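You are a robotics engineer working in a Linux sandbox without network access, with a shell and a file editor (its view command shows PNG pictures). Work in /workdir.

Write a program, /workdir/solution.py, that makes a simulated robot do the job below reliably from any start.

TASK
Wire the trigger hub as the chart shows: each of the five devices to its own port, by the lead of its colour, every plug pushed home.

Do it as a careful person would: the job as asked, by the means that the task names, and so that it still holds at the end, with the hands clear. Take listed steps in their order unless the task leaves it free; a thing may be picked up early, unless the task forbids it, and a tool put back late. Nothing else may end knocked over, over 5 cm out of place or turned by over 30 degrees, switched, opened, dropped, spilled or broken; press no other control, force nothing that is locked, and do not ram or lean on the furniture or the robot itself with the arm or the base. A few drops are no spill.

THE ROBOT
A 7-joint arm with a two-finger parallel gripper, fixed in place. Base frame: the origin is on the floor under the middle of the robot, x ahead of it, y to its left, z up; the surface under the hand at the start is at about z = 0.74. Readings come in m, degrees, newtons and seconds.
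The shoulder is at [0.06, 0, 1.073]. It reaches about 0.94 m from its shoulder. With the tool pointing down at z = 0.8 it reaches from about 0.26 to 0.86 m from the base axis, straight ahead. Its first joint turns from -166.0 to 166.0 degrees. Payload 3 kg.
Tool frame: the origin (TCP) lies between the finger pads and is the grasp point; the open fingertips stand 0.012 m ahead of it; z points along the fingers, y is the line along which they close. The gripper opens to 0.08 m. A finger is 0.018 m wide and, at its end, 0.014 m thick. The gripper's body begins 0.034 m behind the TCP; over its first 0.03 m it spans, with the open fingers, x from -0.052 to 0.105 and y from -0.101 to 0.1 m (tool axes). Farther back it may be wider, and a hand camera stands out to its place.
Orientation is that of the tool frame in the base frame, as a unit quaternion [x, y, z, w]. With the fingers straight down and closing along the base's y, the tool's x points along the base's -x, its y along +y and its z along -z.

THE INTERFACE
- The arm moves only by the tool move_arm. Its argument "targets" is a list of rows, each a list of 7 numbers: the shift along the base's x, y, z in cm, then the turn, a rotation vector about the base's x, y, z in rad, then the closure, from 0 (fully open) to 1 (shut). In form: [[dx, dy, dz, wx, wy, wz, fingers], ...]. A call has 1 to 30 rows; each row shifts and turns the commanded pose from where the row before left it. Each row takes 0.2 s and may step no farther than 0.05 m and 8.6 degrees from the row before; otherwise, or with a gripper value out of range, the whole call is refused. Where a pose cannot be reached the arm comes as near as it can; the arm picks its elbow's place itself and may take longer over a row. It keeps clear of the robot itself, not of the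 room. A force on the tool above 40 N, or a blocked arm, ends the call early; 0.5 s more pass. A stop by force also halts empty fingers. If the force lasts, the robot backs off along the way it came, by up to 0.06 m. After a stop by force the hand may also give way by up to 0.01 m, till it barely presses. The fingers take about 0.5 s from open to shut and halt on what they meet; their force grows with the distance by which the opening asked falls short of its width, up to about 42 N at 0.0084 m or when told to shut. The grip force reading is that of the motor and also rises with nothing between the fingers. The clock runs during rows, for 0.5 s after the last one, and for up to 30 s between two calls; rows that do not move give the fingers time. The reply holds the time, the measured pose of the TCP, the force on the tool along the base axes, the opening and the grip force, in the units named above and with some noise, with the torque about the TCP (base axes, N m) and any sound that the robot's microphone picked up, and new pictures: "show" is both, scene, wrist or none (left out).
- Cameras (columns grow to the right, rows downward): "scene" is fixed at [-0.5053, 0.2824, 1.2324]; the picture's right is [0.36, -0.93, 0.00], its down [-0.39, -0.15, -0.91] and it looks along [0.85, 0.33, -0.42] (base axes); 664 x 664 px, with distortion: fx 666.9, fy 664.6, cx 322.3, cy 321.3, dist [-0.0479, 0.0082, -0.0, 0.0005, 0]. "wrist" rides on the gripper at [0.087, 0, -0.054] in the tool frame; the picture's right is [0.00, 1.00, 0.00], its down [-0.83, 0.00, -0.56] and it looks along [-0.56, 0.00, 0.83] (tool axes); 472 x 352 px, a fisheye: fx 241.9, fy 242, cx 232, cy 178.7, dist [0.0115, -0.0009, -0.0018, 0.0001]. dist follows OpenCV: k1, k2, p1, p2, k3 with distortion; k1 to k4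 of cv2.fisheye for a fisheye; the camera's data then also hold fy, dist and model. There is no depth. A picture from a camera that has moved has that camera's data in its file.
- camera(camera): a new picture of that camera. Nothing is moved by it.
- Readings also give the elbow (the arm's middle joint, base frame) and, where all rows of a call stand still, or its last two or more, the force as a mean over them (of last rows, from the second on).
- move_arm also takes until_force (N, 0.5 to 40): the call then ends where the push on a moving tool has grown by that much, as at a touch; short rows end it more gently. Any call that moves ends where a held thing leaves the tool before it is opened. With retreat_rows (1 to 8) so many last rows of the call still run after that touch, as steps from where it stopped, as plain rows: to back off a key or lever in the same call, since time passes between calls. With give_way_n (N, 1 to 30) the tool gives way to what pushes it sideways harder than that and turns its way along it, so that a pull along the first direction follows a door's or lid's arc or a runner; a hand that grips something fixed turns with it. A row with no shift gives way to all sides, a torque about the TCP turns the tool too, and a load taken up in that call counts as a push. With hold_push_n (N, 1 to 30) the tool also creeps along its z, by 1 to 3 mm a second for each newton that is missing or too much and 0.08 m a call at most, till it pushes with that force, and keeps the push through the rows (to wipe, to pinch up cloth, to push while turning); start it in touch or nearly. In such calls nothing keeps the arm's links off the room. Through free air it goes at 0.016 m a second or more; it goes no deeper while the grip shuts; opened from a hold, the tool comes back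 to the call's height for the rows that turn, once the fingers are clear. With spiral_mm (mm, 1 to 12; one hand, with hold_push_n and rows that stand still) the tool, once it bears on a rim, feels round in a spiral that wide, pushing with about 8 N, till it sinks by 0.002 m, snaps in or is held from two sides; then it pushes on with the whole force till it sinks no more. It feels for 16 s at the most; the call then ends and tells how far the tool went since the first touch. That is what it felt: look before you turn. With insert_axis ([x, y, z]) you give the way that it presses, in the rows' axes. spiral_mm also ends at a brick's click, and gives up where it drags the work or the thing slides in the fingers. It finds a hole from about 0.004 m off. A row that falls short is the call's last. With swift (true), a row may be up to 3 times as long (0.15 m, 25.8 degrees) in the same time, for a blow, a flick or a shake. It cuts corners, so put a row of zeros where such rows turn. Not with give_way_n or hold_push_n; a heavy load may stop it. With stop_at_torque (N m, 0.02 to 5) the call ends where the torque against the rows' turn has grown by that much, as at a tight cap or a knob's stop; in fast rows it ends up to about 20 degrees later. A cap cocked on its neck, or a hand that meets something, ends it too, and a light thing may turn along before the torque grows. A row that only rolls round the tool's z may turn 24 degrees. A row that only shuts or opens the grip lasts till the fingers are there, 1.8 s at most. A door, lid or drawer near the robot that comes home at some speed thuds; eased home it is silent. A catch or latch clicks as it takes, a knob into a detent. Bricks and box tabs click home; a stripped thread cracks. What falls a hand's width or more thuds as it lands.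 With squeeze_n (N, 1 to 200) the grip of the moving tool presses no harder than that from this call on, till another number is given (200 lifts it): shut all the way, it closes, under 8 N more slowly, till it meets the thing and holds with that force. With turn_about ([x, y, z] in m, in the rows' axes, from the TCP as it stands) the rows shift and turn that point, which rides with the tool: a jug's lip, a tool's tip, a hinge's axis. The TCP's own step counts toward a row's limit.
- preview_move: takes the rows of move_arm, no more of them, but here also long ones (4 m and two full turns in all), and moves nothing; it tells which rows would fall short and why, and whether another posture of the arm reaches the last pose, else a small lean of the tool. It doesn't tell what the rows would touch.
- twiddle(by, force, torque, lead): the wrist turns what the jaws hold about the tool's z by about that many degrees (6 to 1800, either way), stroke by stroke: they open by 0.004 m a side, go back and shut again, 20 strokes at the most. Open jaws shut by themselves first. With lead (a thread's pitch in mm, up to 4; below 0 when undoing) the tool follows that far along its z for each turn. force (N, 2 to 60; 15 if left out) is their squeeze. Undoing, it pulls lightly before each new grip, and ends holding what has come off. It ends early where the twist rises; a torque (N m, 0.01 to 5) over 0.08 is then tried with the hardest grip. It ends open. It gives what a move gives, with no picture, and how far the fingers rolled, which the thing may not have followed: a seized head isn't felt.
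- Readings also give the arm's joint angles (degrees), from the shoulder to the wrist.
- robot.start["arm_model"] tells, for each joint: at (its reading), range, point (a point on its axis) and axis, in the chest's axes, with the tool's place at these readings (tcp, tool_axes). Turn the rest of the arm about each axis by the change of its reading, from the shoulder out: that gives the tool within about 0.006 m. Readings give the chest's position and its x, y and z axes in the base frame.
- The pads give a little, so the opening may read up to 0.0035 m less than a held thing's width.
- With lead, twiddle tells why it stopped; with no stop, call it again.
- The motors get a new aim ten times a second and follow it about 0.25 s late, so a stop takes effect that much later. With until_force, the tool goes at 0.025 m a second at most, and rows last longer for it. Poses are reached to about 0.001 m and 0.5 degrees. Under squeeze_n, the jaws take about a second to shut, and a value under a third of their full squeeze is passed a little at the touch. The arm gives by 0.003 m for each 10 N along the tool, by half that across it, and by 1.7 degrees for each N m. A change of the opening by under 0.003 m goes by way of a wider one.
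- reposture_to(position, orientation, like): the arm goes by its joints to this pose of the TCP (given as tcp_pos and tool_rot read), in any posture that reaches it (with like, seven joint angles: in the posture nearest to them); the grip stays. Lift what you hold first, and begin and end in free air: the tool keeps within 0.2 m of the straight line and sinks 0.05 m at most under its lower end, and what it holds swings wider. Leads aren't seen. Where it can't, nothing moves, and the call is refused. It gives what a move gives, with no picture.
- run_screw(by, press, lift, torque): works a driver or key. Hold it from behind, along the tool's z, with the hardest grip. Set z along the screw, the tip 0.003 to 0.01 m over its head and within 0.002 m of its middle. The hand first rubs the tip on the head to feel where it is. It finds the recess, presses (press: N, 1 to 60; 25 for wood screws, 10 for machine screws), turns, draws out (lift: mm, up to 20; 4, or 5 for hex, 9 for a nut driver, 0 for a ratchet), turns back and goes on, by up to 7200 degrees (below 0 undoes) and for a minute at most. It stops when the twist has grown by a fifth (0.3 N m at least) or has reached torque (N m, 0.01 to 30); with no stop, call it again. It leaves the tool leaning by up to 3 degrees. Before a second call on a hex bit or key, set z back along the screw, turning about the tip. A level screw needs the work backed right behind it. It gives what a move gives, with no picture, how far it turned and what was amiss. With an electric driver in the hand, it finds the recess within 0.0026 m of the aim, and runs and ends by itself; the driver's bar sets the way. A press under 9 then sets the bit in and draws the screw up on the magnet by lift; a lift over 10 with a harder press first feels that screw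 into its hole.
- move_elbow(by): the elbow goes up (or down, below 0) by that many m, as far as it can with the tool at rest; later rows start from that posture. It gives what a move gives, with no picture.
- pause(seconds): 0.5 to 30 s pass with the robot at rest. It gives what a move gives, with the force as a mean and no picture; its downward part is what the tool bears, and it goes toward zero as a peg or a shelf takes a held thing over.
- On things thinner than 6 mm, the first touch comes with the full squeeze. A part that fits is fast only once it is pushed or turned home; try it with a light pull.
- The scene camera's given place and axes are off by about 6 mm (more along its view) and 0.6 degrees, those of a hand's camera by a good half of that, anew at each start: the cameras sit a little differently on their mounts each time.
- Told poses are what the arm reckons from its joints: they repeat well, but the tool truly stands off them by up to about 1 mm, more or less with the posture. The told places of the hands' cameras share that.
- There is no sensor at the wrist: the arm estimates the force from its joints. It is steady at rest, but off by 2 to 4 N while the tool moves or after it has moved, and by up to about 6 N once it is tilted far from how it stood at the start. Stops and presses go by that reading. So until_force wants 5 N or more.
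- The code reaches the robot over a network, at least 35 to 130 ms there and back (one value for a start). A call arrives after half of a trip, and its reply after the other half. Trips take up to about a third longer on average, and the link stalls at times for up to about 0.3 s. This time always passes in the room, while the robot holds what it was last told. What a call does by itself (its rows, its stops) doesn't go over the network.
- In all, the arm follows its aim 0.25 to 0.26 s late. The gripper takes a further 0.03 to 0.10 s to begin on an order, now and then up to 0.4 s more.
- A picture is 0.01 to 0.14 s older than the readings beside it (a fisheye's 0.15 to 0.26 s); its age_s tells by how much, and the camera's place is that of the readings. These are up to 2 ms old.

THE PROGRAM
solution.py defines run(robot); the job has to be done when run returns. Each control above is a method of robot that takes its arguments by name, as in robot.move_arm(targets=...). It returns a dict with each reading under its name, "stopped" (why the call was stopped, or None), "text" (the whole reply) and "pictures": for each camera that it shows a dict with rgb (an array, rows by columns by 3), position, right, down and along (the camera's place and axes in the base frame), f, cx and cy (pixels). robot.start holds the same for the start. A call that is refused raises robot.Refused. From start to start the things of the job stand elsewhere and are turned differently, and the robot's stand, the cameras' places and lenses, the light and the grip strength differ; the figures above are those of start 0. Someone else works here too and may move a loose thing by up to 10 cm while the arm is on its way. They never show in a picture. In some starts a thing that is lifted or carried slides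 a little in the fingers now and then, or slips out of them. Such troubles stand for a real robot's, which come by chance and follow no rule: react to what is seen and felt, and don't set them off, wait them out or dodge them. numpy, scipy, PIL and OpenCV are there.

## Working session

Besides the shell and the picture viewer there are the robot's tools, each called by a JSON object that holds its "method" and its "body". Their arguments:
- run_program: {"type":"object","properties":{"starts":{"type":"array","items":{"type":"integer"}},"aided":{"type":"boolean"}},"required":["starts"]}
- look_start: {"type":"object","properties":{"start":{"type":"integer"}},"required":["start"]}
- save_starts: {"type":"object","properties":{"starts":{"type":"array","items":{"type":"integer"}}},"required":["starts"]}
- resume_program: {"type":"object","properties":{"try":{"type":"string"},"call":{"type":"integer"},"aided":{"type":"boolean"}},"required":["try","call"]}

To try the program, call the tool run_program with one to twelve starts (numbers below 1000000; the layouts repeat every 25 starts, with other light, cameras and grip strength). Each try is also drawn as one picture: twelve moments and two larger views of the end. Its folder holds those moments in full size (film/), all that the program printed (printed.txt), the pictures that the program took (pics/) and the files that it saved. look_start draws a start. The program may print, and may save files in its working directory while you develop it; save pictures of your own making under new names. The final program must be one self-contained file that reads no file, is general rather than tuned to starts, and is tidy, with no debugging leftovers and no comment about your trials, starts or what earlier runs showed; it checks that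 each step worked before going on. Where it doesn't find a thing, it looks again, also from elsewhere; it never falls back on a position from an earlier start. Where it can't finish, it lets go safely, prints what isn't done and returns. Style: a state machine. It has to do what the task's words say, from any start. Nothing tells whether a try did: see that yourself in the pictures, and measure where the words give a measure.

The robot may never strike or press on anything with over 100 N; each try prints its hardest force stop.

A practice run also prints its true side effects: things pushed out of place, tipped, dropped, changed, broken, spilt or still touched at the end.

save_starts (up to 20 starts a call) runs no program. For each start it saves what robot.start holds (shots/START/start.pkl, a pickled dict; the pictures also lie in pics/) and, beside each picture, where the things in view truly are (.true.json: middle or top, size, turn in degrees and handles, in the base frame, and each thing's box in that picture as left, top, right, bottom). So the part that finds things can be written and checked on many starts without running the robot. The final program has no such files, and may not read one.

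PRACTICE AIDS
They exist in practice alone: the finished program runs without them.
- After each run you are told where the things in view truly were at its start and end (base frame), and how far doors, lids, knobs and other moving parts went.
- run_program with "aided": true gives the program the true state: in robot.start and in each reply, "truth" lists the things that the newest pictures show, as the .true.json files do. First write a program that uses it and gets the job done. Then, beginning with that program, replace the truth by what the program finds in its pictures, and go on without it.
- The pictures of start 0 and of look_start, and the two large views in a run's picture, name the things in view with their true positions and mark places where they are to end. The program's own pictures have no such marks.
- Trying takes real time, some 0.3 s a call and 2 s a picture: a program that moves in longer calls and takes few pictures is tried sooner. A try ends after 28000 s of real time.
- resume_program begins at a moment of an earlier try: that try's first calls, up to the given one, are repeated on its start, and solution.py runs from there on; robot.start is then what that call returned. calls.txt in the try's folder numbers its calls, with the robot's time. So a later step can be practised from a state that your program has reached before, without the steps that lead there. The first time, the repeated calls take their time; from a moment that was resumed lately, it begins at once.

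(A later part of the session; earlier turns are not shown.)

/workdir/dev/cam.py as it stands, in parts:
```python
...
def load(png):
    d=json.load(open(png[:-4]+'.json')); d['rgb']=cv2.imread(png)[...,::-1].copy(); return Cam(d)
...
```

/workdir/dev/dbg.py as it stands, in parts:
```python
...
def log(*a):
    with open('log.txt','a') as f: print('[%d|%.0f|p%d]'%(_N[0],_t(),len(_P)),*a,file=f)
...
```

```bash
cd /workdir && cat dev/p5_job.py; cat dev/dbg.py; cat dev/build.sh
```

```text
# ----------------------------------------------------------- the state machine
GRIP_BACK = 0.021                   # how far behind its front a plug is held for wiring
MAX_EFFORT = 24                     # moves spent on one lead before it is given up
MAX_SETBACKS = 60
MAX_STEPS = 900


class Job:
    """Each state is a method that returns the next state, or None at the end."""

    def __init__(self, robot):
        self.arm = Arm(robot)
        self.row = None
        self.ports = []
        self.layout = None
        self.plugs = {}                             # colour -> its loose plugs at the last look
        self.lanes = {}                             # colour -> the distance of its lane from the row
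        self.effort = collections.Counter()
        self.tried = []                             # moves made so far
        self.move = None                            # the move under way
        self.port = None                            # the port being wired
        self.held = None                            # the held plug: its middle in the tool's axes, and its pitch
        self.home = None                            # where the held thing was picked up
        self.surveyed = False
        self.setbacks = 0

    def run(self):
        state = self.find_row
        for _ in range(MAX_STEPS):
            try:
                state = state()
            except (Setback, self.arm.robot.Refused) as trouble:
                print(f"{state.__name__}: {trouble}")
                self.setbacks += 1
                state = self.recover if self.setbacks < MAX_SETBACKS else None
            if state is None:
                break
        self.finish()

    # ---- helpers
    def facing(self, s, d, height, lean, turn=0):
        """A pose that faces the row; the angles are in degrees."""
        return Pose(self.row.at(s, d, height), self.row.yaw + np.radians(turn), np.radians(lean))

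    def view_from(self, pose, opening=MAX_OPENING):
        self.arm.travel(pose, opening)
        return self.arm.look()

    def ports_of(self, colour):
        return sorted((port for port in self.ports if port.colour == colour), key=lambda port: self.row.s(port.place))

    def open_ports(self, colour):
        return [port for port in self.ports_of(colour) if not port.wired]

    def sight_ports(self, view):
        for port in self.ports:
            pixel = fit_plate(view, port.colour, port.place, self.row.yaw)
            if pixel is not None:
                port.sightings.append((view, pixel))

    def calibrate(self):
        yaw, self.arm.mount = adjust(self.ports, self.row.yaw, self.arm.mount)
        self.row = Row(self.ports[2].place, yaw)

    def search_views(self):
        """The pictures at hand, then new ones all round the front of the robot."""
        yield View(self.arm.robot.start["pictures"]["scene"])
        yield self.arm.look()
        for azimuth in np.radians([90, 45, 0, -45, 135]):
            yield self.view_from(Pose(at_height(0.45 * heading(azimuth), 0.26), azimuth, 0.0))

    def best(self, moves):
        """The cheapest move; one like an earlier one on the same spot counts as dearer."""
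        def cost(move):
            return move.cost + sum(1.5 for old in self.tried if old.kind == move.kind
                                   and np.linalg.norm(old.pose.place - move.pose.place) < 0.012)
        return min(moves, key=cost, default=None)

    def close_up(self, plug, pose, opening):
        """Look at a plug from a pose near it; returns the plug as it lies now, and the picture."""
        view = self.view_from(pose, opening)
        found = plug.fitted([view], LYING)
        if found.match < 0.6 or np.linalg.norm(found.place - plug.place) > 0.012:
            raise Setback(f"the {plug.colour} plug is not where it was")
        self.layout = Layout(self.row, self.layout.views + [view])
        return found, view

    def lower_to(self, pose, firm=10):
        """Come down to a pose at the table, the last of the way gently; tells by how much something stops it."""
        self.arm.settle(pose._replace(place=pose.place + 0.013 * UP), 0.0006)
        self.arm.shift(pose.place - self.arm.place, 0.002, until_force=firm)
        return self.arm.place[2] - pose.place[2]

    def shut_on(self, width, pose):
        self.arm.grip(0.0)
        self.home = pose
        if not width - 0.0035 < self.arm.width < width + 0.001:
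            raise Setback(f"the fingers shut to {self.arm.width * 1000:.0f} mm on a thing of {width * 1000:.0f} mm")

    def carry(self, pose, height):
        """Carry the held thing at this height to above a pose, turning it only where the hand has room."""
        start = self.arm.pose._replace(place=at_height(self.arm.place, height))
        end = pose._replace(place=at_height(pose.place, height))
        outward = [p._replace(place=p.place - max(ROOM - self.row.d(p.place), 0) * heading(self.row.yaw))
                   for p in (start, end)]
        self.arm.follow([start, *outward, end], 0.025)

    def set_down(self, pose):
        self.carry(pose, 0.055)
        self.arm.follow([pose._replace(place=pose.place + 0.014 * UP)], 0.02)
        self.arm.shift(pose.place - self.arm.place, 0.003, until_force=8)
        self.let_go()

    def let_go(self):
        self.arm.grip(min(self.arm.width + PLAY, MAX_OPENING))
        self.home = self.held = None

    # ---- finding the ports
    def find_row(self):
        for view in self.search_views():
            hub = find_hub(view)
            if hub is not None:
                self.row = Row(*hub[:2])
                view = self.view_from(self.facing(0, 0.19, 0.24, -10))
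                hub = find_hub(view)
            if hub is not None:
                self.row = Row(*hub[:2])
                self.ports = [Port(colour, True, self.row.at((index - 2) * PORT_PITCH, 0, PORT_HEIGHT))
                              for index, colour in enumerate(hub[2])]
                self.sight_ports(view)
                return self.find_devices
        print("The hub was not found.")
        return None

    def find_devices(self):
        for pose in [(0, 0.11, 0.14, -22), (0.035, 0.11, 0.08, 8, -40), (-0.035, 0.11, 0.08, 8, 40)]:
            self.arm.follow([self.facing(*pose)])
            self.sight_ports(self.arm.look())
        self.calibrate()
        views, places = [], {}
        for s in (0.23, -0.24, -0.36, -0.15, 0.15, 0.36):
            views.append(self.view_from(self.facing(s, 0.13, 0.14, 12)))
            places = {colour: find_device(views, colour, self.ports[2].place, self.row.yaw) for colour in COLOURS}
            if len(views) > 1 and all(place is not None for place in places.values()):
                break
        devices = [Port(colour, False, place) for colour, place in places.items() if place is not None]
        self.ports += devices
        for view in views:
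            self.sight_ports(view)
        return self.measure_ports

    def measure_ports(self):
        """Look at each port from where the hand will stand when it wires that port."""
        ports = sorted(self.ports, key=lambda port: self.row.s(port.place))
        self.arm.travel(self.facing(self.row.s(ports[0].place), 0.08, 0.08, 25), MAX_OPENING)
        for port in ports:
            for aside, d in ((0, 0.055), (0.01, 0.075), (-0.01, 0.1)):
                self.arm.follow([self.facing(self.row.s(port.place) + aside, d, 0.055, 25)])
                seen = len(port.sightings)
                self.sight_ports(self.arm.look())
                if len(port.sightings) > seen:
                    break
        self.calibrate()
        self.surveyed = True
        return self.look

    # ---- deciding
    def look(self):
        """Map the leads from above, with more views where a plug is missing."""
        side = 0.18 if self.row.s(self.arm.place) > 0 else -0.18
        views = []
        for s, d, height in [(side, 0.205, 0.25), (-side, 0.205, 0.25), (0, 0.13, 0.2), (0.33, 0.24, 0.2),
                             (-0.33, 0.24, 0.2)]:
            views.append(self.view_from(self.facing(s, d, height, -17), 0.0))
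            if len(views) > 1:
                self.layout = Layout(self.row, views)
                self.plugs = {colour: self.layout.plugs(colour) for colour in COLOURS}
                if all(len(self.plugs[colour]) >= len(self.open_ports(colour)) for colour in self.pending()):
                    break
        odd = [colour for colour in COLOURS if len(self.ports_of(colour)) == 2 and self.effort[colour] < MAX_EFFORT
               and len(self.plugs[colour]) != len(self.open_ports(colour))]
        if odd:
            self.effort.update(odd)
            self.inspect([port for colour in odd for port in self.ports_of(colour)])
        return self.choose

    def pending(self):
        return [colour for colour in COLOURS
                if len(self.ports_of(colour)) == 2 and self.open_ports(colour) and self.effort[colour] < MAX_EFFORT]

    def depth(self, colour):
        return np.mean([self.row.d(plug.place) for plug in self.plugs[colour]])

    def choose(self):
        """Finish a lead that is begun; else lay out the waiting leads; else begin the one nearest the row."""
        for port in self.ports:
            if port.gap and self.effort[port.colour] < MAX_EFFORT:
                self.port = port
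                self.effort[port.colour] += 1
                return self.press_home
        pending = [colour for colour in self.pending() if self.plugs[colour]]
        if not pending:
            return self.verify
        begun = [colour for colour in pending if len(self.open_ports(colour)) == 1]
        self.move = None if begun else self.parking_move(pending)
        if self.move is None:
            colour = min(begun or pending, key=self.depth)
            self.port = self.open_ports(colour)[0]
            self.move = self.wiring_move(self.plugs[colour][0])
        else:
            colour = self.move.plug.colour
        self.effort[colour] += 1
        if self.move is None:
            return self.look
        self.tried.append(self.move)
        return {"sweep": self.sweep, "wire": self.pick}.get(self.move.kind, self.relay)

    def parking_move(self, pending):
        """The next move that brings the leads into their lanes, the outer and upper leads first."""
        whole = [colour for colour in pending if len(self.plugs[colour]) == 2]
        while True:
            waiting = [colour for colour in whole if colour not in self.lanes]
            for colour in [colour for colour in self.lanes if colour in whole and self.effort[colour] < 8]:
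                newest = colour == list(self.lanes)[-1] and not any(port.wired for port in self.ports)
                move = self.best(self.lane_moves(colour, 0.015 if newest else max(self.lanes[colour] - 0.2, 0.04)))
                if move is not None:
                    return move
            if not waiting:
                return None
            over = {colour: set().union(*map(self.layout.lying_over, self.plugs[colour])) for colour in waiting}
            colour = max(waiting, key=self.depth)
            for _ in waiting:
                colour = max([other for other in waiting if other in over[colour]], key=self.depth, default=colour)
            self.lanes[colour] = LANES[len(self.lanes)]

    def lane_moves(self, colour, tolerance):
        """Moves for the plugs of a lead that lie nearer to the row than its lane."""
        row, lane, plugs = self.row, self.lanes[colour], self.plugs[colour]
        left = np.clip(row.s(self.ports_of(colour)[0].place) + np.sqrt((LEAD_SPAN - 0.02) ** 2 - lane ** 2), 0.08, 0.31)
        moves = []
        for plug, other, side, s in zip(plugs, plugs[::-1], (-1, 1), (left - LEAD_SPAN, left)):
            if row.d(plug.place) > lane - tolerance and (tolerance > 0.02 or row.d(plug.place) < lane + 0.025):
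                continue
            if abs(row.d(other.place) - lane) < 0.025:
                s = np.clip(row.s(other.place) + side * (LEAD_SPAN + 0.015), -0.4, 0.36)
            trailing = side * (s - row.s(plug.place)) < 0
            options = carry_moves(self.layout, plug, row.at(s, lane), row.yaw + side * np.pi / 2)
            moves += [move._replace(cost=move.cost + 0.4 * trailing) for move in options + sweep_moves(self.layout, plug)]
        return moves

    def wiring_move(self, plug):
        """Take the plug for its port if the hand has room there; else first bring it to where it has."""
        pose = wiring_grip(self.layout, plug, GRIP_BACK, LEAN)
        moves = []
        if pose is not None and self.arm.can_reach(pose):
            moves.append(Move(-2.0, "wire", plug, 0.0, pose, None))
        wired = [port.place for port in self.ports_of(plug.colour) if port.wired]
        anchors = wired + [other.place for other in self.plugs[plug.colour] if other is not plug] + [self.port.place]
        moves += carry_moves(self.layout, plug, *clear_spot(self.layout, plug, anchors[0], bool(wired)))
        return self.best(moves + sweep_moves(self.layout, plug))

    # ---- laying out
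    def sweep(self):
        """Push a lead out from the row with the shut fingers."""
        arm, move = self.arm, self.move
        s = self.row.s(move.pose.place)
        plug, _ = self.close_up(move.plug, self.facing(s - np.sign(s - self.row.s(move.plug.place)) * move.offset / 2,
                                                       max(self.row.d(move.pose.place), 0.075), 0.085, 5), 0.0)
        move = min(sweep_moves(self.layout, plug), key=lambda m: abs(m.offset - move.offset), default=None)
        if move is None:
            raise Setback("there is no room for the fingers behind the lead")
        down = tool_axes(self.row.yaw, LEAN)[:, 2]
        arm.follow([move.pose._replace(place=move.pose.place - 0.06 * down)])
        arm.settle(move.pose._replace(place=move.pose.place - 0.016 * down), 0.0006)
        arm.shift(move.pose.place - arm.place, 0.002, until_force=8)
        if arm.place[2] > move.pose.place[2] + 0.003:
            raise Setback("the fingers came down on something")
        arm.shift(at_height(move.goal.place, arm.place[2] - TABLE_Z) - arm.place, 0.012)
        arm.shift(0.006 * heading(self.row.yaw), 0.006)
        return self.look

    def relay(self):
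        """Take a lead by its plug or its cord, and lay it down elsewhere."""
        move = self.move
        width = CORD if move.kind == "cord" else plug_width(move.plug.colour)
        opening = width + PLAY + 0.004 * (move.kind == "cord")
        plug, _ = self.close_up(move.plug, move.pose._replace(place=at_height(move.pose.place, 0.07)), opening)
        flip = np.pi * (abs(wrap(move.pose.yaw - move.plug.yaw)) > np.pi / 2)
        goal_yaw = move.goal.yaw - flip
        options = carry_moves(self.layout, plug, move.goal.place + move.offset * heading(goal_yaw), goal_yaw)
        move = min([m for m in options if m.kind == move.kind and abs(wrap(m.pose.yaw - move.pose.yaw)) < 0.6],
                   key=lambda m: m.cost + 30 * abs(m.offset - move.offset), default=None)
        if move is None:
            raise Setback("there is no room for the fingers beside the lead")
        if self.lower_to(move.pose) > 0.003:
            raise Setback("the fingers came down on something")
        self.shut_on(width, move.pose)
        self.set_down(move.goal)
        return self.look

    # ---- wiring
    def pick(self):
        """Take a plug, straight and level, in the grip in which it goes into its port."""
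        arm, plug = self.arm, self.move.plug
        plug, above = self.close_up(plug, Pose(at_height(plug.place, 0.07), plug.yaw, 0.0), plug_width(plug.colour) + PLAY)
        pose = wiring_grip(self.layout, plug, GRIP_BACK, LEAN)
        if pose is None:
            raise Setback("there is no room for the fingers beside the plug")
        arm.follow([pose._replace(place=at_height(pose.place, 0.045))])
        plug = plug.fitted([above, arm.look()], RESTING)
        if plug.match < 0.6 or plug.place[2] > TABLE_Z + PLUG_HEIGHT / 2 + 0.003:
            raise Setback("the plug does not lie flat on the table")
        pose = wiring_grip(self.layout, plug, GRIP_BACK, LEAN) or pose
        if self.lower_to(pose) > 0.0015:
            raise Setback("the fingers came down on something")
        self.shut_on(plug_width(plug.colour), pose)
        middle = arm.axes.T @ (at_height(plug.place, PLUG_HEIGHT / 2) - arm.place)
        self.held = middle * [1, 0, 1], -arm.pose.lean
        self.lying = self.held_plug().fitted([arm.look()], HELD)
        return self.bring

    def held_plug(self):
        middle, pitch = self.held
        return Plug(self.port.colour, self.arm.place + self.arm.axes @ middle, self.arm.pose.yaw, self.arm.pose.lean + pitch)

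    def tip_pose(self, gap):
        """The pose that holds the plug level in line with its port, the tip `gap` short of the port's face."""
        middle, pitch = self.held
        goal = self.port.place - (gap + TIP[self.port.colour] + BODY / 2) * heading(self.row.yaw)
        return Pose(goal - tool_axes(self.row.yaw, -pitch) @ middle, self.row.yaw, -pitch)

    def bring(self):
        """Carry the plug to its port."""
        arm = self.arm
        self.carry(self.tip_pose(0.095), 0.062)
        self.seen = self.held_plug().fitted([arm.look()], HELD)
        before = self.tip_pose(0.005)
        arm.follow([before._replace(place=at_height(self.tip_pose(0.02).place, 0.058)), before], 0.02)
        arm.settle(before, 0.0003)
        return self.insert

    def gap(self):
        """How far the held plug's body is from the port's face."""
        return self.row.d(self.held_plug().tip) - self.row.d(self.port.place) + TIP[self.port.colour]

    def insert(self):
        arm, way = self.arm, heading(self.row.yaw)
        arm.snapped = False
        arm.shift((self.gap() + 0.005) * way, 0.0012, until_force=18)
        if not arm.snapped and self.gap() > 0.002:
            arm.send([arm.row()] * 5, hold_push_n=18, spiral_mm=4, insert_axis=way.tolist())
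        if not arm.snapped and self.gap() > 0.002:
            raise Setback(f"the plug did not go into {self.port}")
        self.port.wired = True
        return self.release

    def release(self):
        arm = self.arm
        arm.shift(-0.002 * heading(self.row.yaw), 0.002)
        self.let_go()
        arm.follow([arm.pose._replace(place=arm.place - 0.045 * arm.axes[:, 2])], 0.02)
        self.inspect([self.port])
        return self.look

    def press_home(self):
        raise Setback("todo")

    # ---- checking
    def inspect(self, ports):
        """See from above whether each of these ports holds its plug, and how far that stands out."""
        view = None
        for port in sorted(ports, key=lambda port: self.row.s(port.place)):
            s = self.row.s(port.place)
            if view is None or abs(self.row.s(view.place) - s) > 0.05:
                view = self.view_from(self.facing(s, 0.07, HOVER, -12), 0.0)
            port.wired, port.gap = seating(view, port, self.row.yaw)

    def verify(self):
        self.inspect(self.ports)
        loose = any(port.gap and self.effort[port.colour] < MAX_EFFORT for port in self.ports)
        self.effort.update(self.pending())
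        return self.look if self.pending() or loose else None

    def recover(self):
        """Lay down or let go of what the hand holds, and get clear."""
        arm, home = self.arm, self.home
        self.home = None
        if home is not None and arm.width > 0.001 and arm.place[2] > home.place[2] + 0.005:
            if self.row.d(arm.place) < 0.06:
                arm.shift(-0.025 * heading(self.row.yaw), 0.005)
            self.set_down(home._replace(place=home.place + 0.001 * UP))
        elif arm.opening == 0.0:
            self.let_go()
        arm.shift(-0.04 * arm.axes[:, 2], 0.02)
        return self.look if self.surveyed else self.find_row

    def finish(self):
        arm = self.arm
        try:
            if self.home is not None:
                self.recover()
            if self.row is not None:
                arm.travel(self.facing(0, 0.2, 0.25, 0), MAX_OPENING)
        except (Setback, arm.robot.Refused) as trouble:
            print(f"finish: {trouble}")
        undone = [colour for colour in COLOURS
                  if sum(port.wired and not port.gap for port in self.ports if port.colour == colour) < 2]
        print("Not wired at both ends: " + ", ".join(undone) if undone else "All five devices are wired to the hub.")


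def run(robot):
    Job(robot).run()


# ======================= development hooks =======================
import functools
_J=None
def _t(): return _J.arm.reading['time_s']
MAX_SETBACKS=8; MAX_EFFORT=12
_N=[0]; _P=[]
def log(*a):
    with open('log.txt','a') as f: print('[%d|%.0f|p%d]'%(_N[0],_t(),len(_P)),*a,file=f)
def sd(p): return '(%.3f,%.3f)'%(_J.row.s(p),_J.row.d(p))
def _truth(plug):
    T=[t for t in _J.arm.reading.get('truth',[]) if t['name']==plug.colour+' plug']
    if not T: return ''
    t=min(T,key=lambda t:np.linalg.norm(np.array(t['centre'])-plug.place))
    y=np.radians(t['yaw']+90)
    if abs(wrap(y-plug.yaw))>np.pi/2: y+=np.pi
    p=np.array(t['centre'])+(0.0195-TIP[plug.colour]/2-0.014)*heading(y)
    p[2]=np.mean(t['foot_top_z'])
    return 'err %s yaw %.0f pitch %.1f tilt %s ft %s'%(np.round(plug.axes.T@(plug.place-p)*1000,1),np.degrees(wrap(plug.yaw-y)),np.degrees(plug.pitch),t['tilt'],t['foot_top_z'])
_fit=Plug.fitted
def _fitted(self,views,slack,**k):
    r=_fit(self,views,slack,**k)
    if views[-1].place[2]<0.97 and (slack is not SEATED or r.match>0.6):
        nm=[k for k in ('LYING','RESTING','HELD','SEATED') if globals()[k] is slack]
        log('   fit',nm,self.colour,'m=%.2f'%r.match,'d',np.round(self.axes.T@(r.place-self.place)*1000,1),'%.1f %.1f'%(np.degrees(r.yaw-self.yaw),np.degrees(r.pitch-self.pitch)),_truth(r), '| prior',_truth(self) if nm==['HELD'] else '')
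    return r
Plug.fitted=_fitted
_send=Arm.send
_STD=('time_s','tcp_pos','tool_rot','force','wrist_torque','grip_width','gripper_force','joint angles','elbow','chest position','chest axes',"joints allow a turn about the tool's z of",'stops so far')
def _sendlog(self,rows,**o):
    r=_send(self,rows,**o); _N[0]+=(len(rows)+29)//30
    if 'show' in o: _P.append(_N[0])
    ex=[x[:220] for x in self.reading['text'].split('\n') if x.split(':')[0] not in _STD and x.strip() and 'picture' not in x and 'truth' not in x and not x.startswith('mean force')]
    if _J.row is not None and (ex or 'until_force' in o or 'hold_push_n' in o or not r):
        log('   send',{k:v for k,v in o.items() if k!='insert_axis'},sd(self.place),'h=%.4f'%(self.place[2]-TABLE_Z),'F',np.round(_J.row.axes@self.force,1),'w',self.width,ex)
    return r
Arm.send=_sendlog
PAL=np.array([[0,0,255],[0,200,255],[0,160,0],[255,80,0],[200,0,160],[230,230,230]],np.uint8)
def _map(J):
    im=PAL[J.layout.label].copy(); row=J.row
    px=lambda p:(int((row.s(p)-MAP_S[0])/CELL),int((row.d(p)-MAP_D[0])/CELL))
    for c in COLOURS:
        for p in J.plugs[c]: cv2.line(im,px(p.place),px(p.tip),(0,0,0),2)
    m=J.move
    if m is not None:
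        cv2.circle(im,px(m.pose.place),14,(0,0,0),2)
        if m.goal is not None: cv2.arrowedLine(im,px(m.pose.place),px(m.goal.place),(90,90,90),2,tipLength=0.08)
    im=cv2.resize(np.ascontiguousarray(im[:,::-1]),None,fx=0.5,fy=0.5,interpolation=cv2.INTER_AREA)
    cv2.putText(im,'%d %s'%(_N[0],m.kind if m else ''),(3,222),0,0.5,(0,0,0),1)
    cv2.imwrite('map_%04d.png'%_N[0],im)
def _wrap(name):
    f=getattr(Job,name)
    @functools.wraps(f)
    def g(self,*a):
        try: r=f(self,*a)
        except Exception as e:
            log(name,'RAISED',repr(e)); raise
        if name=='choose':
            m=self.move; _map(self)
            log('choose ->',r.__name__, m and (m.kind,m.plug.colour,'%.3f'%m.offset,sd(m.pose.place),'%.0f'%np.degrees(wrap(m.pose.yaw-self.row.yaw)),m.goal and sd(m.goal.place),'%.2f'%m.cost),'q',self.arm.reading['joint angles'])
        elif name=='measure_ports':
            log('mount',np.round(self.arm.mount[:3]*1000,1),np.round(np.degrees(self.arm.mount[3:]),2),self.row.origin,np.degrees(self.row.yaw),[(p.colour[0],sd(p.place),round(p.place[2],4),len(p.sightings)) for p in self.ports])
        elif name=='insert': log('insert',str(self.port),'snap',self.arm.snapped,'gap %.1f'%(self.gap()*1000))
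        elif name=='inspect': log('inspect',[(str(p),p.wired,round(p.gap,4)) for p in a[0]])
        return r
    setattr(Job,name,g)
for _n in 'find_row find_devices measure_ports look choose sweep relay pick bring insert release press_home verify recover inspect'.split():
    if hasattr(Job,_n): _wrap(_n)
def run(robot):
    global _J
    _pm=robot.preview_move
    _J=Job(robot); _J.run()
    print('time',_t(),'effort',dict(_J.effort),'setbacks',_J.setbacks)
#!/bin/bash
cd /workdir/dev
cat p1_view.py p2_leads.py p3_arm.py p4_plan.py p5_job.py "$@" > ../solution.py
python3 -m pyflakes ../solution.py 2>/dev/null; python3 -c "import ast;ast.parse(open('../solution.py').read())"; wc -l ../solution.py
```

```bash
cd /workdir && ls runs && ls runs/008* | head -80 && cat dev/ik.py dev/util.py dev/pics.py dev/mont.py dev/sub.py; cat dev/t7.py
```

```text
002_start1
003_start1
004_start1
005_start1
006_start0
006_start1
006_start7
006_start8
007_start1
007_start7
008_start1
008_start3
008_start7
008_start8
runs/008_start1:
calls.txt
film
film.png
log.txt
map_0037.png
map_0050.png
map_0084.png
map_0098.png
map_0111.png
map_0127.png
map_0142.png
map_0154.png
map_0168.png
map_0182.png
map_0194.png
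map_0208.png
map_0221.png
map_0233.png
map_0249.png
map_0260.png
map_0276.png
map_0288.png
map_0301.png
map_0331.png
map_0342.png
map_0353.png
map_0360.png
map_0376.png
map_0409.png
pics
printed.txt
solution.py

runs/008_start3:
calls.txt
film
film.png
log.txt
map_0037.png
map_0053.png
map_0066.png
map_0079.png
map_0095.png
map_0110.png
map_0126.png
map_0137.png
map_0151.png
map_0165.png
map_0181.png
map_0195.png
map_0209.png
map_0222.png
map_0235.png
map_0249.png
map_0278.png
map_0290.png
map_0301.png
map_0312.png
map_0341.png
map_0352.png
map_0363.png
pics
printed.txt
solution.py

runs/008_start7:
calls.txt
film
film.png
log.txt
map_0037.png
map_0050.png
map_0065.png
map_0078.png
map_0091.png
map_0104.png
map_0118.png
map_0130.png
map_0144.png
import pickle,numpy as np
from scipy.spatial.transform import Rotation as Rot
from scipy.optimize import least_squares
from base import frame
m=pickle.load(open('../shots/0/start.pkl','rb'))['arm_model']
at=np.radians(m['at']); rng=np.radians(m['range'])
def fk(q):
    p=np.array(m['tcp']); R=np.array(m['tool_axes']).T
    for i in range(6,-1,-1):
        r=Rot.from_rotvec(np.array(m['axis'][i])*(q[i]-at[i])).as_matrix()
        p=r@(p-m['point'][i])+m['point'][i]; R=r@R
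    return p+[0,0,1.073],R
def ik(p,R):
    az=np.arctan2(p[1],p[0]-.06); yaw=np.arctan2(-R[1,0],-R[0,0])
    q0=np.clip([az,.5,0,2,0,.5,(az-yaw+np.pi+.8)%(2*np.pi)-np.pi-.8],rng[:,0]+.01,rng[:,1]-.01)
    def r(q):
        a,b=fk(q); return np.r_[(a-p)*1000,Rot.from_matrix(b@R.T).as_rotvec()*200,q[2]*.05]
    f=least_squares(r,q0,bounds=rng.T); return np.abs(f.fun[:6]).max().round(1),np.degrees(f.x).round(0)
if __name__=='__main__':
    for p,yaw,th in [((.56,.71,.779),90,25),((.60,.71,.779),90,25),((.62,.71,.779),90,25),((.56,.66,.81),90,25),((.66,-.56,.779),0,25),((.66,0,.779),0,25),
      ((.34,0,.755),90,25),((.34,0,.755),-90,25),((.34,0,.755),0,25),((.40,0,.755),0,25),((.45,0,.755),0,25),((.34,0,.755),45,25),((.34,-.2,.755),90,25),((.34,.2,.755),90,25),((.30,0,.755),90,0),
      ((.0,.39,.755),0,25),((.0,.39,.755),180,25),((.1,.39,.755),180,25),((-.3,.39,.755),180,25),((.6,.6,.755),0,0),((.6,.6,.755),0,25),((.45,.54,.995),90,-15),((-.2,.54,.995),90,-15)]:
        print(p,yaw,th,*ik(np.array(p),frame(yaw,th)))
import json,cv2,numpy as np,glob
from mont import mont
def pic(png):
    d=json.load(open(png[:-4]+'.json')); d['rgb']=cv2.imread(png)[...,::-1].copy(); return d
def bgr(view): return np.clip(view.rgb[...,::-1]*150,0,255).astype(np.uint8).copy()
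# usage: pics.py run cols scale idx...   (idx = p-number of the log)
import sys,glob,cv2
from mont import mont
def files(run): return sorted(glob.glob(f'/workdir/runs/{run}/pics/*_wrist.png'),key=lambda f:int(f.split('/')[-1].split('_')[0]))
if __name__=='__main__':
    fs=files(sys.argv[1]); idx=[]
    for a in sys.argv[4:]:
        idx+=list(range(int(a.split('-')[0]),int(a.split('-')[-1])+1))
    mont([cv2.imread(fs[i])[::-1,::-1] for i in idx],int(sys.argv[2]),'/workdir/tmp/m.png',float(sys.argv[3]),['p%d %s'%(i,fs[i].split('/')[-1][:-10]) for i in idx])
import sys,cv2,numpy as np
def mont(ims,cols,out,scale=1,labels=None):
    ims=[cv2.resize(i,None,fx=scale,fy=scale,interpolation=cv2.INTER_CUBIC) if scale!=1 else i.copy() for i in ims]
    h=max(i.shape[0] for i in ims); w=max(i.shape[1] for i in ims)
    rows=(len(ims)+cols-1)//cols
    M=np.zeros((rows*h,cols*w,3),np.uint8)
    for k,i in enumerate(ims):
        if i.ndim==2: i=np.dstack([i]*3)
        if labels: 
            i=np.ascontiguousarray(i); cv2.putText(i,str(labels[k]),(3,14),0,0.45,(0,0,0),3); cv2.putText(i,str(labels[k]),(3,14),0,0.45,(0,255,255),1)
        M[k//cols*h:k//cols*h+i.shape[0],k%cols*w:k%cols*w+i.shape[1]]=i
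    cv2.imwrite(out,M)
if __name__=='__main__':
    out,cols,scale=sys.argv[1],int(sys.argv[2]),float(sys.argv[3])
    fs=sys.argv[4:]
    ims=[cv2.imread(f) for f in fs]
    ims=[i[::-1,::-1] if 'wrist' in f else i for i,f in zip(ims,fs)]
    mont(ims,cols,out,scale,[f.split('/')[-1][:-4] for f in fs])
def sub(f,*pairs):
    s=open(f).read()
    for a,b in pairs:
        assert s.count(a)==1,(f,a,s.count(a))
        s=s.replace(a,b)
    open(f,'w').write(s)
def between(f,a,b,new):
    s=open(f).read(); i=s.index(a); j=s.index(b,i) if b else len(s)
    open(f,'w').write(s[:i]+new+s[j:])
exec(open('p1_view.py').read()+open('p2_leads.py').read())
from util import *
from pics import files
import time
mount=np.r_[np.array([2.7,0.3,3.1])/1000,np.radians([-0.26,-0.2,-0.31])]
row=Row(np.array([0.6803,-0.1353]),0.0)
S=dict(red=(.084,.185),blue=(.042,.29),yellow=(0,-.17),green=(-.084,-.245),purple=(-.042,-.325))
for f in files('007_start1')[-12:]:
    v=View(pic(f),mount)
    if abs(v.place[2]-0.955)>0.02: continue
    for c in S:
        for s in S[c]:
            if abs(s-row.s(v.place))<0.055:
                t=time.time(); print(f[-14:],c,s,seating(v,Port(c,True,row.at(s,0,PORT_HEIGHT)),0.0),round(time.time()-t,2))
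```

View /workdir/start0/pics/000_scene.png

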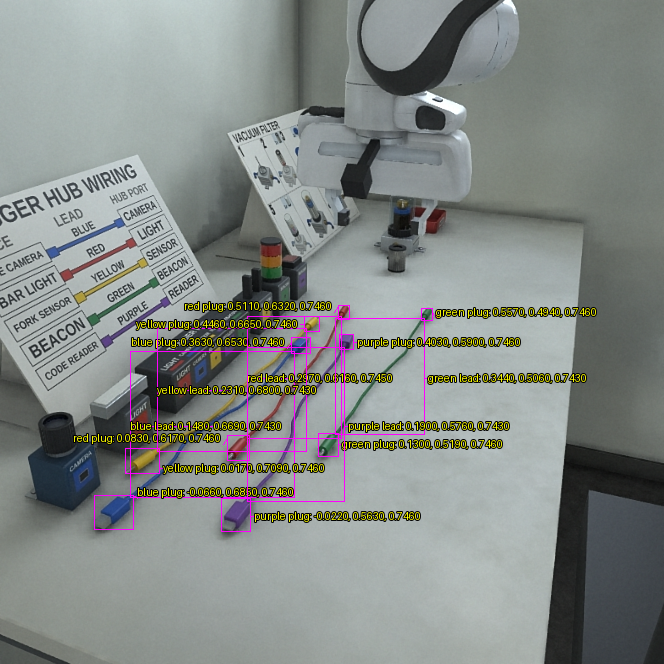

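```bash
cd /workdir && cat > dev/lg.sh <<'E'
#!/bin/bash
# lg.sh run [from-line]
cut -c1-${W:-230} /workdir/runs/$1/log.txt | sed -e 's/stopped in row \([0-9]*\): the force on the tool changed.*/STOP \1/' -e 's/ q \[.*//' | tail -n +${2:-1}
E
chmod +x dev/lg.sh; dev/lg.sh 008_start7 | tail -60; cat runs/008_start7/printed.txt | head -30
```

```text
[248|417|p64]    send {'until_force': 8} (-0.127,0.165) h=0.0147 F [-0.9 -1.5  0.2] w 0.0161 []
[253|426|p66] choose -> pick ('wire', 'blue', '0.000', '(-0.121,0.164)', '-90', None, '-2.00')
[255|431|p67]    fit ['LYING'] blue m=0.91 d [ 1.2 -1.7 -0. ] -0.8 -0.0 err [-0.1 -2.  -1.5] yaw 0 pitch -0.0 tilt 92 ft [0.741, 0.755] | prior 
[257|434|p68]    fit ['RESTING'] blue m=0.90 d [-0.5  0.2  2.1] -0.3 -1.4 err [-0.6 -1.8  0.6] yaw -0 pitch -1.4 tilt 92 ft [0.741, 0.755] | prior 
[262|439|p68]    send {'until_force': 10} (-0.121,0.167) h=0.0164 F [ 0.4 -2.  -0.1] w 0.0251 []
[264|441|p69]    fit ['HELD'] blue m=1.00 d [ 0.5 -0.8  2.4] 0.2 -0.6 err [-0.2 -1.4  0.9] yaw 0 pitch -0.6 tilt 91 ft [0.741, 0.755] | prior err [-0.6 -0.6 -1.5] yaw 0 pitch 0.0 tilt 91 ft [0.741, 0.755]
[266|446|p70]    fit ['HELD'] blue m=1.00 d [0.  0.2 2.4] 0.0 0.1 err [-2.4 -1.  -0. ] yaw 1 pitch 0.2 tilt 92 ft [0.787, 0.801] | prior err [-2.4 -1.2 -2.4] yaw 1 pitch 0.1 tilt 92 ft [0.787, 0.801]
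[272|455|p70]    send {'until_force': 18} (0.042,0.020) h=0.0395 F [-0.9 10.1 -1.4] w 0.0161 ['heard: snap']
[272|455|p70] insert the blue port of the hub snap True gap -0.8
[277|463|p71]    fit ['SEATED'] blue m=0.70 d [ 1.8 -0.3  0. ] 0.0 0.0 err [-1.2 -0.9 -0.5] yaw -0 pitch 0.0 tilt 91 ft [0.765, 0.779] | prior 
[277|463|p71]    fit ['SEATED'] blue m=0.70 d [ 7.6 -0.3  0. ] 0.0 0.0 err [-1.4 -0.9 -0.5] yaw -0 pitch 0.0 tilt 91 ft [0.765, 0.779] | prior 
[277|463|p71]    fit ['SEATED'] blue m=0.70 d [13.4 -0.3  0. ] 0.0 0.0 err [-1.6 -0.9 -0.5] yaw -0 pitch 0.0 tilt 91 ft [0.765, 0.779] | prior 
[277|463|p71] inspect [('the blue port of the hub', True, 0.0)]
[283|474|p74]    fit ['SEATED'] blue m=0.83 d [ 2.  -0.3  0. ] 0.0 0.0 err [-1.  -1.  -0.5] yaw -0 pitch 0.0 tilt 91 ft [0.765, 0.779] | prior 
[283|474|p74]    fit ['SEATED'] blue m=0.83 d [ 7.9 -0.3  0. ] 0.0 0.0 err [-1.2 -1.  -0.5] yaw -0 pitch 0.0 tilt 91 ft [0.765, 0.779] | prior 
[283|474|p74]    fit ['SEATED'] blue m=0.83 d [13.7 -0.3  0. ] 0.0 0.0 err [-1.3 -1.  -0.5] yaw -0 pitch 0.0 tilt 91 ft [0.765, 0.779] | prior 
[285|477|p75] inspect [('the blue port of the hub', True, 0.0), ('the blue port of the device', False, 0.0)]
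[285|477|p75] choose -> relay ('cord', 'blue', '0.094', '(0.041,0.077)', '-22', '(0.277,0.196)', '1.77')
[287|480|p76]    fit ['LYING'] blue m=0.24 d [-29.7   3.7  -0. ] -19.8 -0.0 err [ -2.2 -15.7 -25.5] yaw -5 pitch -0.0 tilt 91 ft [0.765, 0.779] | prior 
[287|480|p76] relay RAISED Setback('the blue plug is not where it was')
[294|492|p79]    fit ['SEATED'] blue m=0.73 d [ 1.9 -0.   0. ] 0.0 0.0 err [-1.1 -0.6 -0.5] yaw -0 pitch 0.0 tilt 91 ft [0.765, 0.779] | prior 
[294|492|p79]    fit ['SEATED'] blue m=0.73 d [ 7.8 -0.   0. ] 0.0 0.0 err [-1.3 -0.6 -0.5] yaw -0 pitch 0.0 tilt 91 ft [0.765, 0.779] | prior 
[294|492|p79]    fit ['SEATED'] blue m=0.73 d [13.7 -0.   0. ] 0.0 0.0 err [-1.4 -0.6 -0.5] yaw -0 pitch 0.0 tilt 91 ft [0.765, 0.779] | prior 
[296|495|p80] inspect [('the blue port of the hub', True, 0.0), ('the blue port of the device', False, 0.0)]
[296|495|p80] choose -> relay ('cord', 'blue', '0.110', '(0.047,0.090)', '-25', '(0.263,0.188)', '1.93')
[298|498|p81]    fit ['LYING'] blue m=0.47 d [ 33.9 -28.1   0. ] -9.7 0.0 err [ 65.5 -34.4 -25.5] yaw 2 pitch 0.0 tilt 91 ft [0.765, 0.779] | prior 
[298|498|p81] relay RAISED Setback('the blue plug is not where it was')
[305|510|p84]    fit ['SEATED'] blue m=0.77 d [ 2.1 -0.2  0. ] 0.0 0.0 err [-0.9 -0.8 -0.5] yaw -0 pitch 0.0 tilt 91 ft [0.765, 0.779] | prior 
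[305|510|p84]    fit ['SEATED'] blue m=0.77 d [ 8.  -0.2  0. ] 0.0 0.0 err [-1.1 -0.8 -0.5] yaw -0 pitch 0.0 tilt 91 ft [0.765, 0.779] | prior 
[305|510|p84]    fit ['SEATED'] blue m=0.73 d [13.8 -0.2  0. ] 0.0 0.0 err [-1.3 -0.8 -0.5] yaw -0 pitch 0.0 tilt 91 ft [0.765, 0.779] | prior 
[307|513|p85] inspect [('the blue port of the hub', True, 0.0), ('the blue port of the device', False, 0.0)]
[307|513|p85] choose -> relay ('cord', 'blue', '0.126', '(0.054,0.106)', '-28', '(0.249,0.181)', '2.09')
[309|516|p86]    fit ['LYING'] blue m=0.37 d [ 29.9 -29.    0. ] -20.1 -0.0 err [ 64.7 -26.  -25.5] yaw -5 pitch -0.0 tilt 91 ft [0.765, 0.779] | prior 
[309|516|p86] relay RAISED Setback('the blue plug is not where it was')
[314|524|p88] choose -> pick ('wire', 'yellow', '0.000', '(-0.279,0.254)', '-98', None, '-2.00')
[316|529|p89]    fit ['LYING'] yellow m=1.00 d [ 0.5 -0.4 -0. ] 0.6 -0.0 err [-0.5 -2.5 -0. ] yaw 1 pitch -0.0 tilt 90 ft [0.74, 0.753] | prior 
[318|531|p90]    fit ['RESTING'] yellow m=1.00 d [-0.5  0.2  1. ] -0.3 -1.1 err [-1.  -2.3  1. ] yaw 0 pitch -1.1 tilt 90 ft [0.74, 0.753] | prior 
[320|534|p90]    send {'until_force': 10} (-0.279,0.254) h=0.0156 F [ 0.3 -0.9  0. ] w 0.0209 []
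[322|536|p91]    fit ['HELD'] yellow m=0.98 d [-0.7 -1.1  1.7] -0.0 -2.0 err [-2.  -1.5  1.1] yaw 0 pitch -2.0 tilt 90 ft [0.74, 0.754] | prior err [-1.2 -0.4 -0.5] yaw 0 pitch 0.0 tilt 90 ft [0.74, 0.754]
[324|541|p92]    fit ['HELD'] yellow m=0.95 d [-0.7  0.3  1.3] 0.0 -1.3 err [-3.2  0.1 -0.5] yaw 0 pitch -1.2 tilt 91 ft [0.788, 0.802] | prior err [-2.5 -0.1 -1.7] yaw 0 pitch 0.1 tilt 91 ft [0.788, 0.802]
[330|551|p92]    send {'until_force': 18} (-0.169,0.020) h=0.0393 F [ 0.7 10.4 -1.4] w 0.0114 ['heard: snap']
[330|551|p92] insert the yellow port of the device snap True gap -0.9
[335|558|p93]    fit ['SEATED'] yellow m=1.00 d [ 2.3 -0.6  0. ] 0.0 -0.0 err [-1.6 -0.8 -0.1] yaw -0 pitch -0.0 tilt 91 ft [0.764, 0.779] | prior 
[335|558|p93]    fit ['SEATED'] yellow m=1.00 d [ 8.  -0.6  0. ] 0.0 -0.0 err [-2.3 -0.8 -0.1] yaw -0 pitch -0.0 tilt 91 ft [0.764, 0.779] | prior 
[335|558|p93]    fit ['SEATED'] yellow m=1.00 d [13.6 -0.6  0. ] 0.0 -0.0 err [-3.3 -0.8 -0.1] yaw -0 pitch -0.0 tilt 91 ft [0.764, 0.779] | prior 
[335|558|p93] inspect [('the yellow port of the device', True, 0.0)]
[341|568|p96]    fit ['SEATED'] yellow m=1.00 d [ 1.4 -0.8  0. ] 0.0 -0.0 err [-2.5 -1.  -0.1] yaw -0 pitch -0.0 tilt 91 ft [0.764, 0.779] | prior 
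[341|568|p96]    fit ['SEATED'] yellow m=1.00 d [ 7.7 -0.8  0. ] 0.0 -0.0 err [-2.7 -1.  -0.1] yaw -0 pitch -0.0 tilt 91 ft [0.764, 0.779] | prior 
[341|568|p96]    fit ['SEATED'] yellow m=1.00 d [13.9 -0.8  0. ] 0.0 -0.0 err [-3.  -1.  -0.1] yaw -0 pitch -0.0 tilt 91 ft [0.764, 0.779] | prior 
[343|571|p97] inspect [('the yellow port of the device', True, 0.0), ('the yellow port of the hub', False, 0.0)]
[343|571|p97] choose -> relay ('cord', 'yellow', '0.110', '(-0.154,0.096)', '-43', '(0.053,0.188)', '1.93')
[345|575|p98]    fit ['LYING'] yellow m=0.21 d [14.9 34.6  0. ] -22.5 -0.0 err [ 29.6  21.9 -25. ] yaw -49 pitch -0.0 tilt 91 ft [0.764, 0.779] | prior 
[345|575|p98] relay RAISED Setback('the yellow plug is not where it was')
[352|588|p101]    fit ['SEATED'] yellow m=0.96 d [ 2.1 -0.6  0. ] 0.0 -0.0 err [-1.8 -0.7 -0.1] yaw -0 pitch -0.0 tilt 91 ft [0.764, 0.779] | prior 
[352|588|p101]    fit ['SEATED'] yellow m=0.96 d [ 8.3 -0.6  0. ] 0.0 -0.0 err [-2.  -0.7 -0.1] yaw -0 pitch -0.0 tilt 91 ft [0.764, 0.779] | prior 
[352|588|p101]    fit ['SEATED'] yellow m=0.96 d [14.4 -0.6  0. ] 0.0 -0.0 err [-2.4 -0.8 -0.1] yaw -0 pitch -0.0 tilt 91 ft [0.764, 0.779] | prior 
[354|591|p102] inspect [('the yellow port of the device', True, 0.0), ('the yellow port of the hub', False, 0.0)]
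[354|591|p102] choose -> relay ('cord', 'yellow', '0.118', '(-0.141,0.095)', '-38', '(0.046,0.185)', '2.01')
[356|594|p103]    fit ['LYING'] yellow m=0.47 d [-16.5   0.2  -0. ] 14.3 -0.0 err [ -3.3 -26.  -25. ] yaw -12 pitch -0.0 tilt 91 ft [0.764, 0.779] | prior 
[356|594|p103] relay RAISED Setback('the yellow plug is not where it was')
sweep: the fingers came down on something
sweep: the fingers came down on something
sweep: the fingers came down on something
relay: the blue plug is not where it was
relay: the blue plug is not where it was
relay: the blue plug is not where it was
relay: the yellow plug is not where it was
relay: the yellow plug is not where it was
Not wired at both ends: red, yellow, green, blue, purple
time 596.5 effort {'green': 2, 'red': 2, 'purple': 4, 'yellow': 8, 'blue': 12} setbacks 8
```

```bash
cd /workdir && dev/lg.sh 008_start8 | tail -50; python3 - <<'E'
import pickle
s=pickle.load(open('shots/0/start.pkl','rb'))
print(s.keys()); print(s['arm_model'])
E
ls shots
```

```text
[272|414|p71]    send {'until_force': 8} (-0.052,0.245) h=0.0146 F [0.  1.1 0.2] w 0.0032 []
[277|423|p73] choose -> relay ('plug', 'yellow', '0.000', '(-0.282,0.197)', '70', '(-0.226,0.165)', '0.43')
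[279|427|p74]    fit ['LYING'] yellow m=0.96 d [ 2.3  0.  -0. ] -1.1 0.0 err [ 0.6 -2.2 -0. ] yaw 0 pitch 0.0 tilt 90 ft [0.74, 0.753] | prior 
[282|432|p74]    send {'until_force': 10} (-0.284,0.198) h=0.0138 F [0.  0.2 1.7] w 0.0209 []
[286|437|p74]    send {'until_force': 8} (-0.226,0.165) h=0.0142 F [-0.7  1.5  2.1] w 0.0119 []
[291|447|p76] choose -> sweep ('sweep', 'yellow', '0.030', '(0.151,0.022)', '0', '(0.151,0.135)', '1.66')
[293|450|p77]    fit ['LYING'] yellow m=0.98 d [-0.8  0.4  0. ] -0.1 -0.0 err [-0.6  2.3 -0. ] yaw -0 pitch -0.0 tilt 90 ft [0.74, 0.753] | prior 
[296|455|p77]    send {'until_force': 8} (0.150,0.023) h=0.0160 F [ 0.6 -0.3 -0.1] w 0.0 []
[302|466|p79] choose -> relay ('plug', 'yellow', '0.000', '(-0.214,0.228)', '61', '(-0.226,0.165)', '0.03')
[304|470|p80]    fit ['LYING'] yellow m=0.96 d [ 1.6  0.3 -0. ] -0.8 0.0 err [ 0.4 -1.7 -0. ] yaw 0 pitch 0.0 tilt 90 ft [0.738, 0.755] | prior 
[309|476|p80]    send {'until_force': 10} (-0.216,0.228) h=0.0137 F [1.5 0.8 1.8] w 0.0209 []
[313|482|p80]    send {'until_force': 8} (-0.226,0.165) h=0.0150 F [ 1.2 -0.7  0.8] w 0.0122 []
[318|491|p82] choose -> relay ('plug', 'yellow', '0.000', '(0.200,0.138)', '89', '(0.211,0.165)', '0.01')
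[320|496|p83]    fit ['LYING'] yellow m=1.00 d [-1.2 -1.1 -0. ] -0.2 -0.0 err [-1.5  1.2 -0. ] yaw 0 pitch -0.0 tilt 90 ft [0.739, 0.754] | prior 
[322|499|p83]    send {'until_force': 10} (0.199,0.137) h=0.0129 F [-0.1  1.  -0.2] w 0.0209 []
[326|504|p83]    send {'until_force': 8} (0.211,0.165) h=0.0143 F [-0.2 -1.2  0.9] w 0.0122 []
[331|515|p85] choose -> pick ('wire', 'yellow', '0.000', '(-0.208,0.169)', '-89', None, '-2.00')
[333|520|p86]    fit ['LYING'] yellow m=1.00 d [-1.6  1.6 -0. ] -0.5 -0.0 err [-3.   0.1 -0. ] yaw 0 pitch -0.0 tilt 90 ft [0.739, 0.754] | prior 
[335|524|p87]    fit ['RESTING'] yellow m=1.00 d [ 0.8  0.3 -0.8] -0.0 -1.3 err [-2.2  0.4 -0.9] yaw 0 pitch -1.3 tilt 90 ft [0.739, 0.754] | prior 
[338|527|p87]    send {} (-0.208,0.168) h=0.0291 F [1.2 0.5 1.1] w 0.0209 ['out of reach, approached as far as the arm can: row 1 (row 1: joint 2, 7 at its end (1 is at the shoulder); short by 0.003 m and 1.0 degrees)']
[340|530|p87]    send {'until_force': 10} (-0.207,0.167) h=0.0162 F [2.3 0.3 2.5] w 0.0209 []
[342|533|p88]    fit ['HELD'] yellow m=1.00 d [-0.5  0.3 -1. ] -0.3 -2.2 err [-2.7 -0.  -1.6] yaw 0 pitch -2.2 tilt 90 ft [0.739, 0.755] | prior err [-2.2 -0.3 -0.5] yaw 1 pitch 0.0 tilt 90 ft [0.739, 0.755]
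[344|538|p89]    fit ['HELD'] yellow m=0.84 d [-0.7  0.7 -0.9] -0.1 -0.3 err [-1.9  1.7 -0.8] yaw 0 pitch -0.0 tilt 90 ft [0.784, 0.8] | prior err [-1.2  1.   0.2] yaw 0 pitch 0.3 tilt 90 ft [0.784, 0.8]
[350|548|p89]    send {'until_force': 18} (-0.169,0.021) h=0.0412 F [ 3.5 14.6  0.7] w 0.0119 ['heard: snap']
[350|548|p89] insert the yellow port of the device snap True gap -0.1
[355|555|p90]    fit ['SEATED'] yellow m=0.84 d [-0.5  0.8  0. ] -0.1 -0.0 err [-2.4  1.1 -0.4] yaw -0 pitch -0.0 tilt 90 ft [0.764, 0.78] | prior 
[355|555|p90]    fit ['SEATED'] yellow m=0.84 d [5.7 0.8 0. ] -0.1 -0.0 err [-2.8  1.1 -0.4] yaw -0 pitch -0.0 tilt 90 ft [0.764, 0.78] | prior 
[355|555|p90]    fit ['SEATED'] yellow m=0.84 d [11.8  0.7  0. ] -0.1 -0.0 err [-3.2  1.  -0.4] yaw -0 pitch -0.0 tilt 90 ft [0.764, 0.78] | prior 
[355|555|p90] inspect [('the yellow port of the device', True, 0.0)]
[361|565|p93]    fit ['SEATED'] yellow m=0.88 d [-0.8  0.8  0. ] -0.1 -0.0 err [-2.7  1.1 -0.4] yaw -0 pitch -0.0 tilt 90 ft [0.764, 0.78] | prior 
[361|565|p93]    fit ['SEATED'] yellow m=0.84 d [5.3 0.8 0. ] -0.1 -0.0 err [-3.1  1.1 -0.4] yaw -0 pitch -0.0 tilt 90 ft [0.764, 0.78] | prior 
[361|565|p93]    fit ['SEATED'] yellow m=0.84 d [11.4  0.8  0. ] -0.1 -0.0 err [-3.6  1.1 -0.4] yaw -0 pitch -0.0 tilt 90 ft [0.764, 0.78] | prior 
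[363|568|p94] inspect [('the yellow port of the device', True, 0.0), ('the yellow port of the hub', False, 0.0)]
[363|568|p94] choose -> relay ('cord', 'yellow', '0.070', '(-0.188,0.072)', '-18', '(0.114,0.167)', '1.52')
[365|571|p95]    fit ['LYING'] yellow m=0.16 d [-15.5  30.8  -0. ] 34.5 0.0 err [  6.    3.6 -25.5] yaw 11 pitch 0.0 tilt 90 ft [0.764, 0.78] | prior 
[365|571|p95] relay RAISED Setback('the yellow plug is not where it was')
[372|582|p98]    fit ['SEATED'] yellow m=0.84 d [-0.1  0.6  0. ] -0.1 -0.0 err [-2.1  0.9 -0.4] yaw -0 pitch -0.0 tilt 90 ft [0.764, 0.78] | prior 
[372|582|p98]    fit ['SEATED'] yellow m=0.84 d [6.  0.6 0. ] -0.1 -0.0 err [-2.5  0.9 -0.4] yaw -0 pitch -0.0 tilt 90 ft [0.764, 0.78] | prior 
[372|582|p98]    fit ['SEATED'] yellow m=0.84 d [12.1  0.5  0. ] -0.1 -0.0 err [-2.8  0.8 -0.4] yaw -0 pitch -0.0 tilt 90 ft [0.764, 0.78] | prior 
[374|585|p99] inspect [('the yellow port of the device', True, 0.0), ('the yellow port of the hub', False, 0.0)]
[374|585|p99] choose -> relay ('cord', 'yellow', '0.086', '(-0.178,0.086)', '-24', '(0.099,0.162)', '1.68')
[376|588|p100]    fit ['LYING'] yellow m=0.15 d [-4.2 27.8  0. ] 38.3 0.0 err [ 10.3  -6.2 -25.5] yaw 20 pitch 0.0 tilt 90 ft [0.764, 0.78] | prior 
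[376|588|p100] relay RAISED Setback('the yellow plug is not where it was')
[383|599|p103]    fit ['SEATED'] yellow m=0.84 d [-0.7  0.5  0. ] -0.1 -0.0 err [-2.7  0.8 -0.4] yaw -0 pitch -0.0 tilt 90 ft [0.764, 0.78] | prior 
[383|599|p103]    fit ['SEATED'] yellow m=0.84 d [5.4 0.5 0. ] -0.1 -0.0 err [-3.   0.8 -0.4] yaw -0 pitch -0.0 tilt 90 ft [0.764, 0.78] | prior 
[383|599|p103]    fit ['SEATED'] yellow m=0.88 d [11.3  0.5  0. ] -0.1 -0.0 err [-3.6  0.8 -0.4] yaw -0 pitch -0.0 tilt 90 ft [0.764, 0.78] | prior 
[385|601|p104] inspect [('the yellow port of the device', True, 0.0), ('the yellow port of the hub', False, 0.0)]
[385|601|p104] choose -> relay ('cord', 'yellow', '0.102', '(-0.176,0.102)', '-19', '(0.084,0.157)', '1.84')
[387|604|p105]    fit ['LYING'] yellow m=0.16 d [26.  24.7  0. ] 12.8 0.0 err [ 41.8 -10.6 -25.5] yaw -7 pitch 0.0 tilt 90 ft [0.764, 0.78] | prior 
[387|604|p105] relay RAISED Setback('the yellow plug is not where it was')
dict_keys(['stopped', 'text', 'time_s', 'tcp_pos', 'tool_rot', 'force', 'wrist_torque', 'grip_width', 'gripper_force', 'joint angles', 'elbow', 'chest position', 'chest axes', 'pictures', 'arm_model'])
{'at': [69.1, 1.29, 1.26, 127.52, -0.06, 51.18, 70.34], 'range': [[-164.0, 164.0], [-99.0, 99.0], [-164.0, 164.0], [6.0, 174.0], [-164.0, 164.0], [-33.0, 179.0], [-209.0, 119.0]], 'point': [[0.06, 0.0, 0.0], [0.06, 0.0, 0.0], [0.0625, 0.0066, 0.3159], [0.0903, 0.0843, 0.3141], [0.2082, 0.4148, 0.1377], [0.2082, 0.4148, 0.1377], [0.2377, 0.4977, 0.0307]], 'axis': [[0.0, 0.0, 1.0], [-0.9342, 0.3568, 0.0], [0.008, 0.021, 0.9997], [-0.9418, 0.3362, 0.0005], [0.2617, 0.7339, -0.6268], [-0.942, 0.3356, -0.0004], [0.0004, -0.0001, -1.0]], 'slides': [False, False, False, False, False, False, False], 'tcp': [0.2378, 0.4977, -0.0693],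 'tool_axes': [[-1.0, -0.0009, -0.0004], [-0.0009, 1.0, -0.0001], [0.0004, -0.0001, -1.0]]}
0
1
10
11
2
3
4
5
6
7
8
9
```

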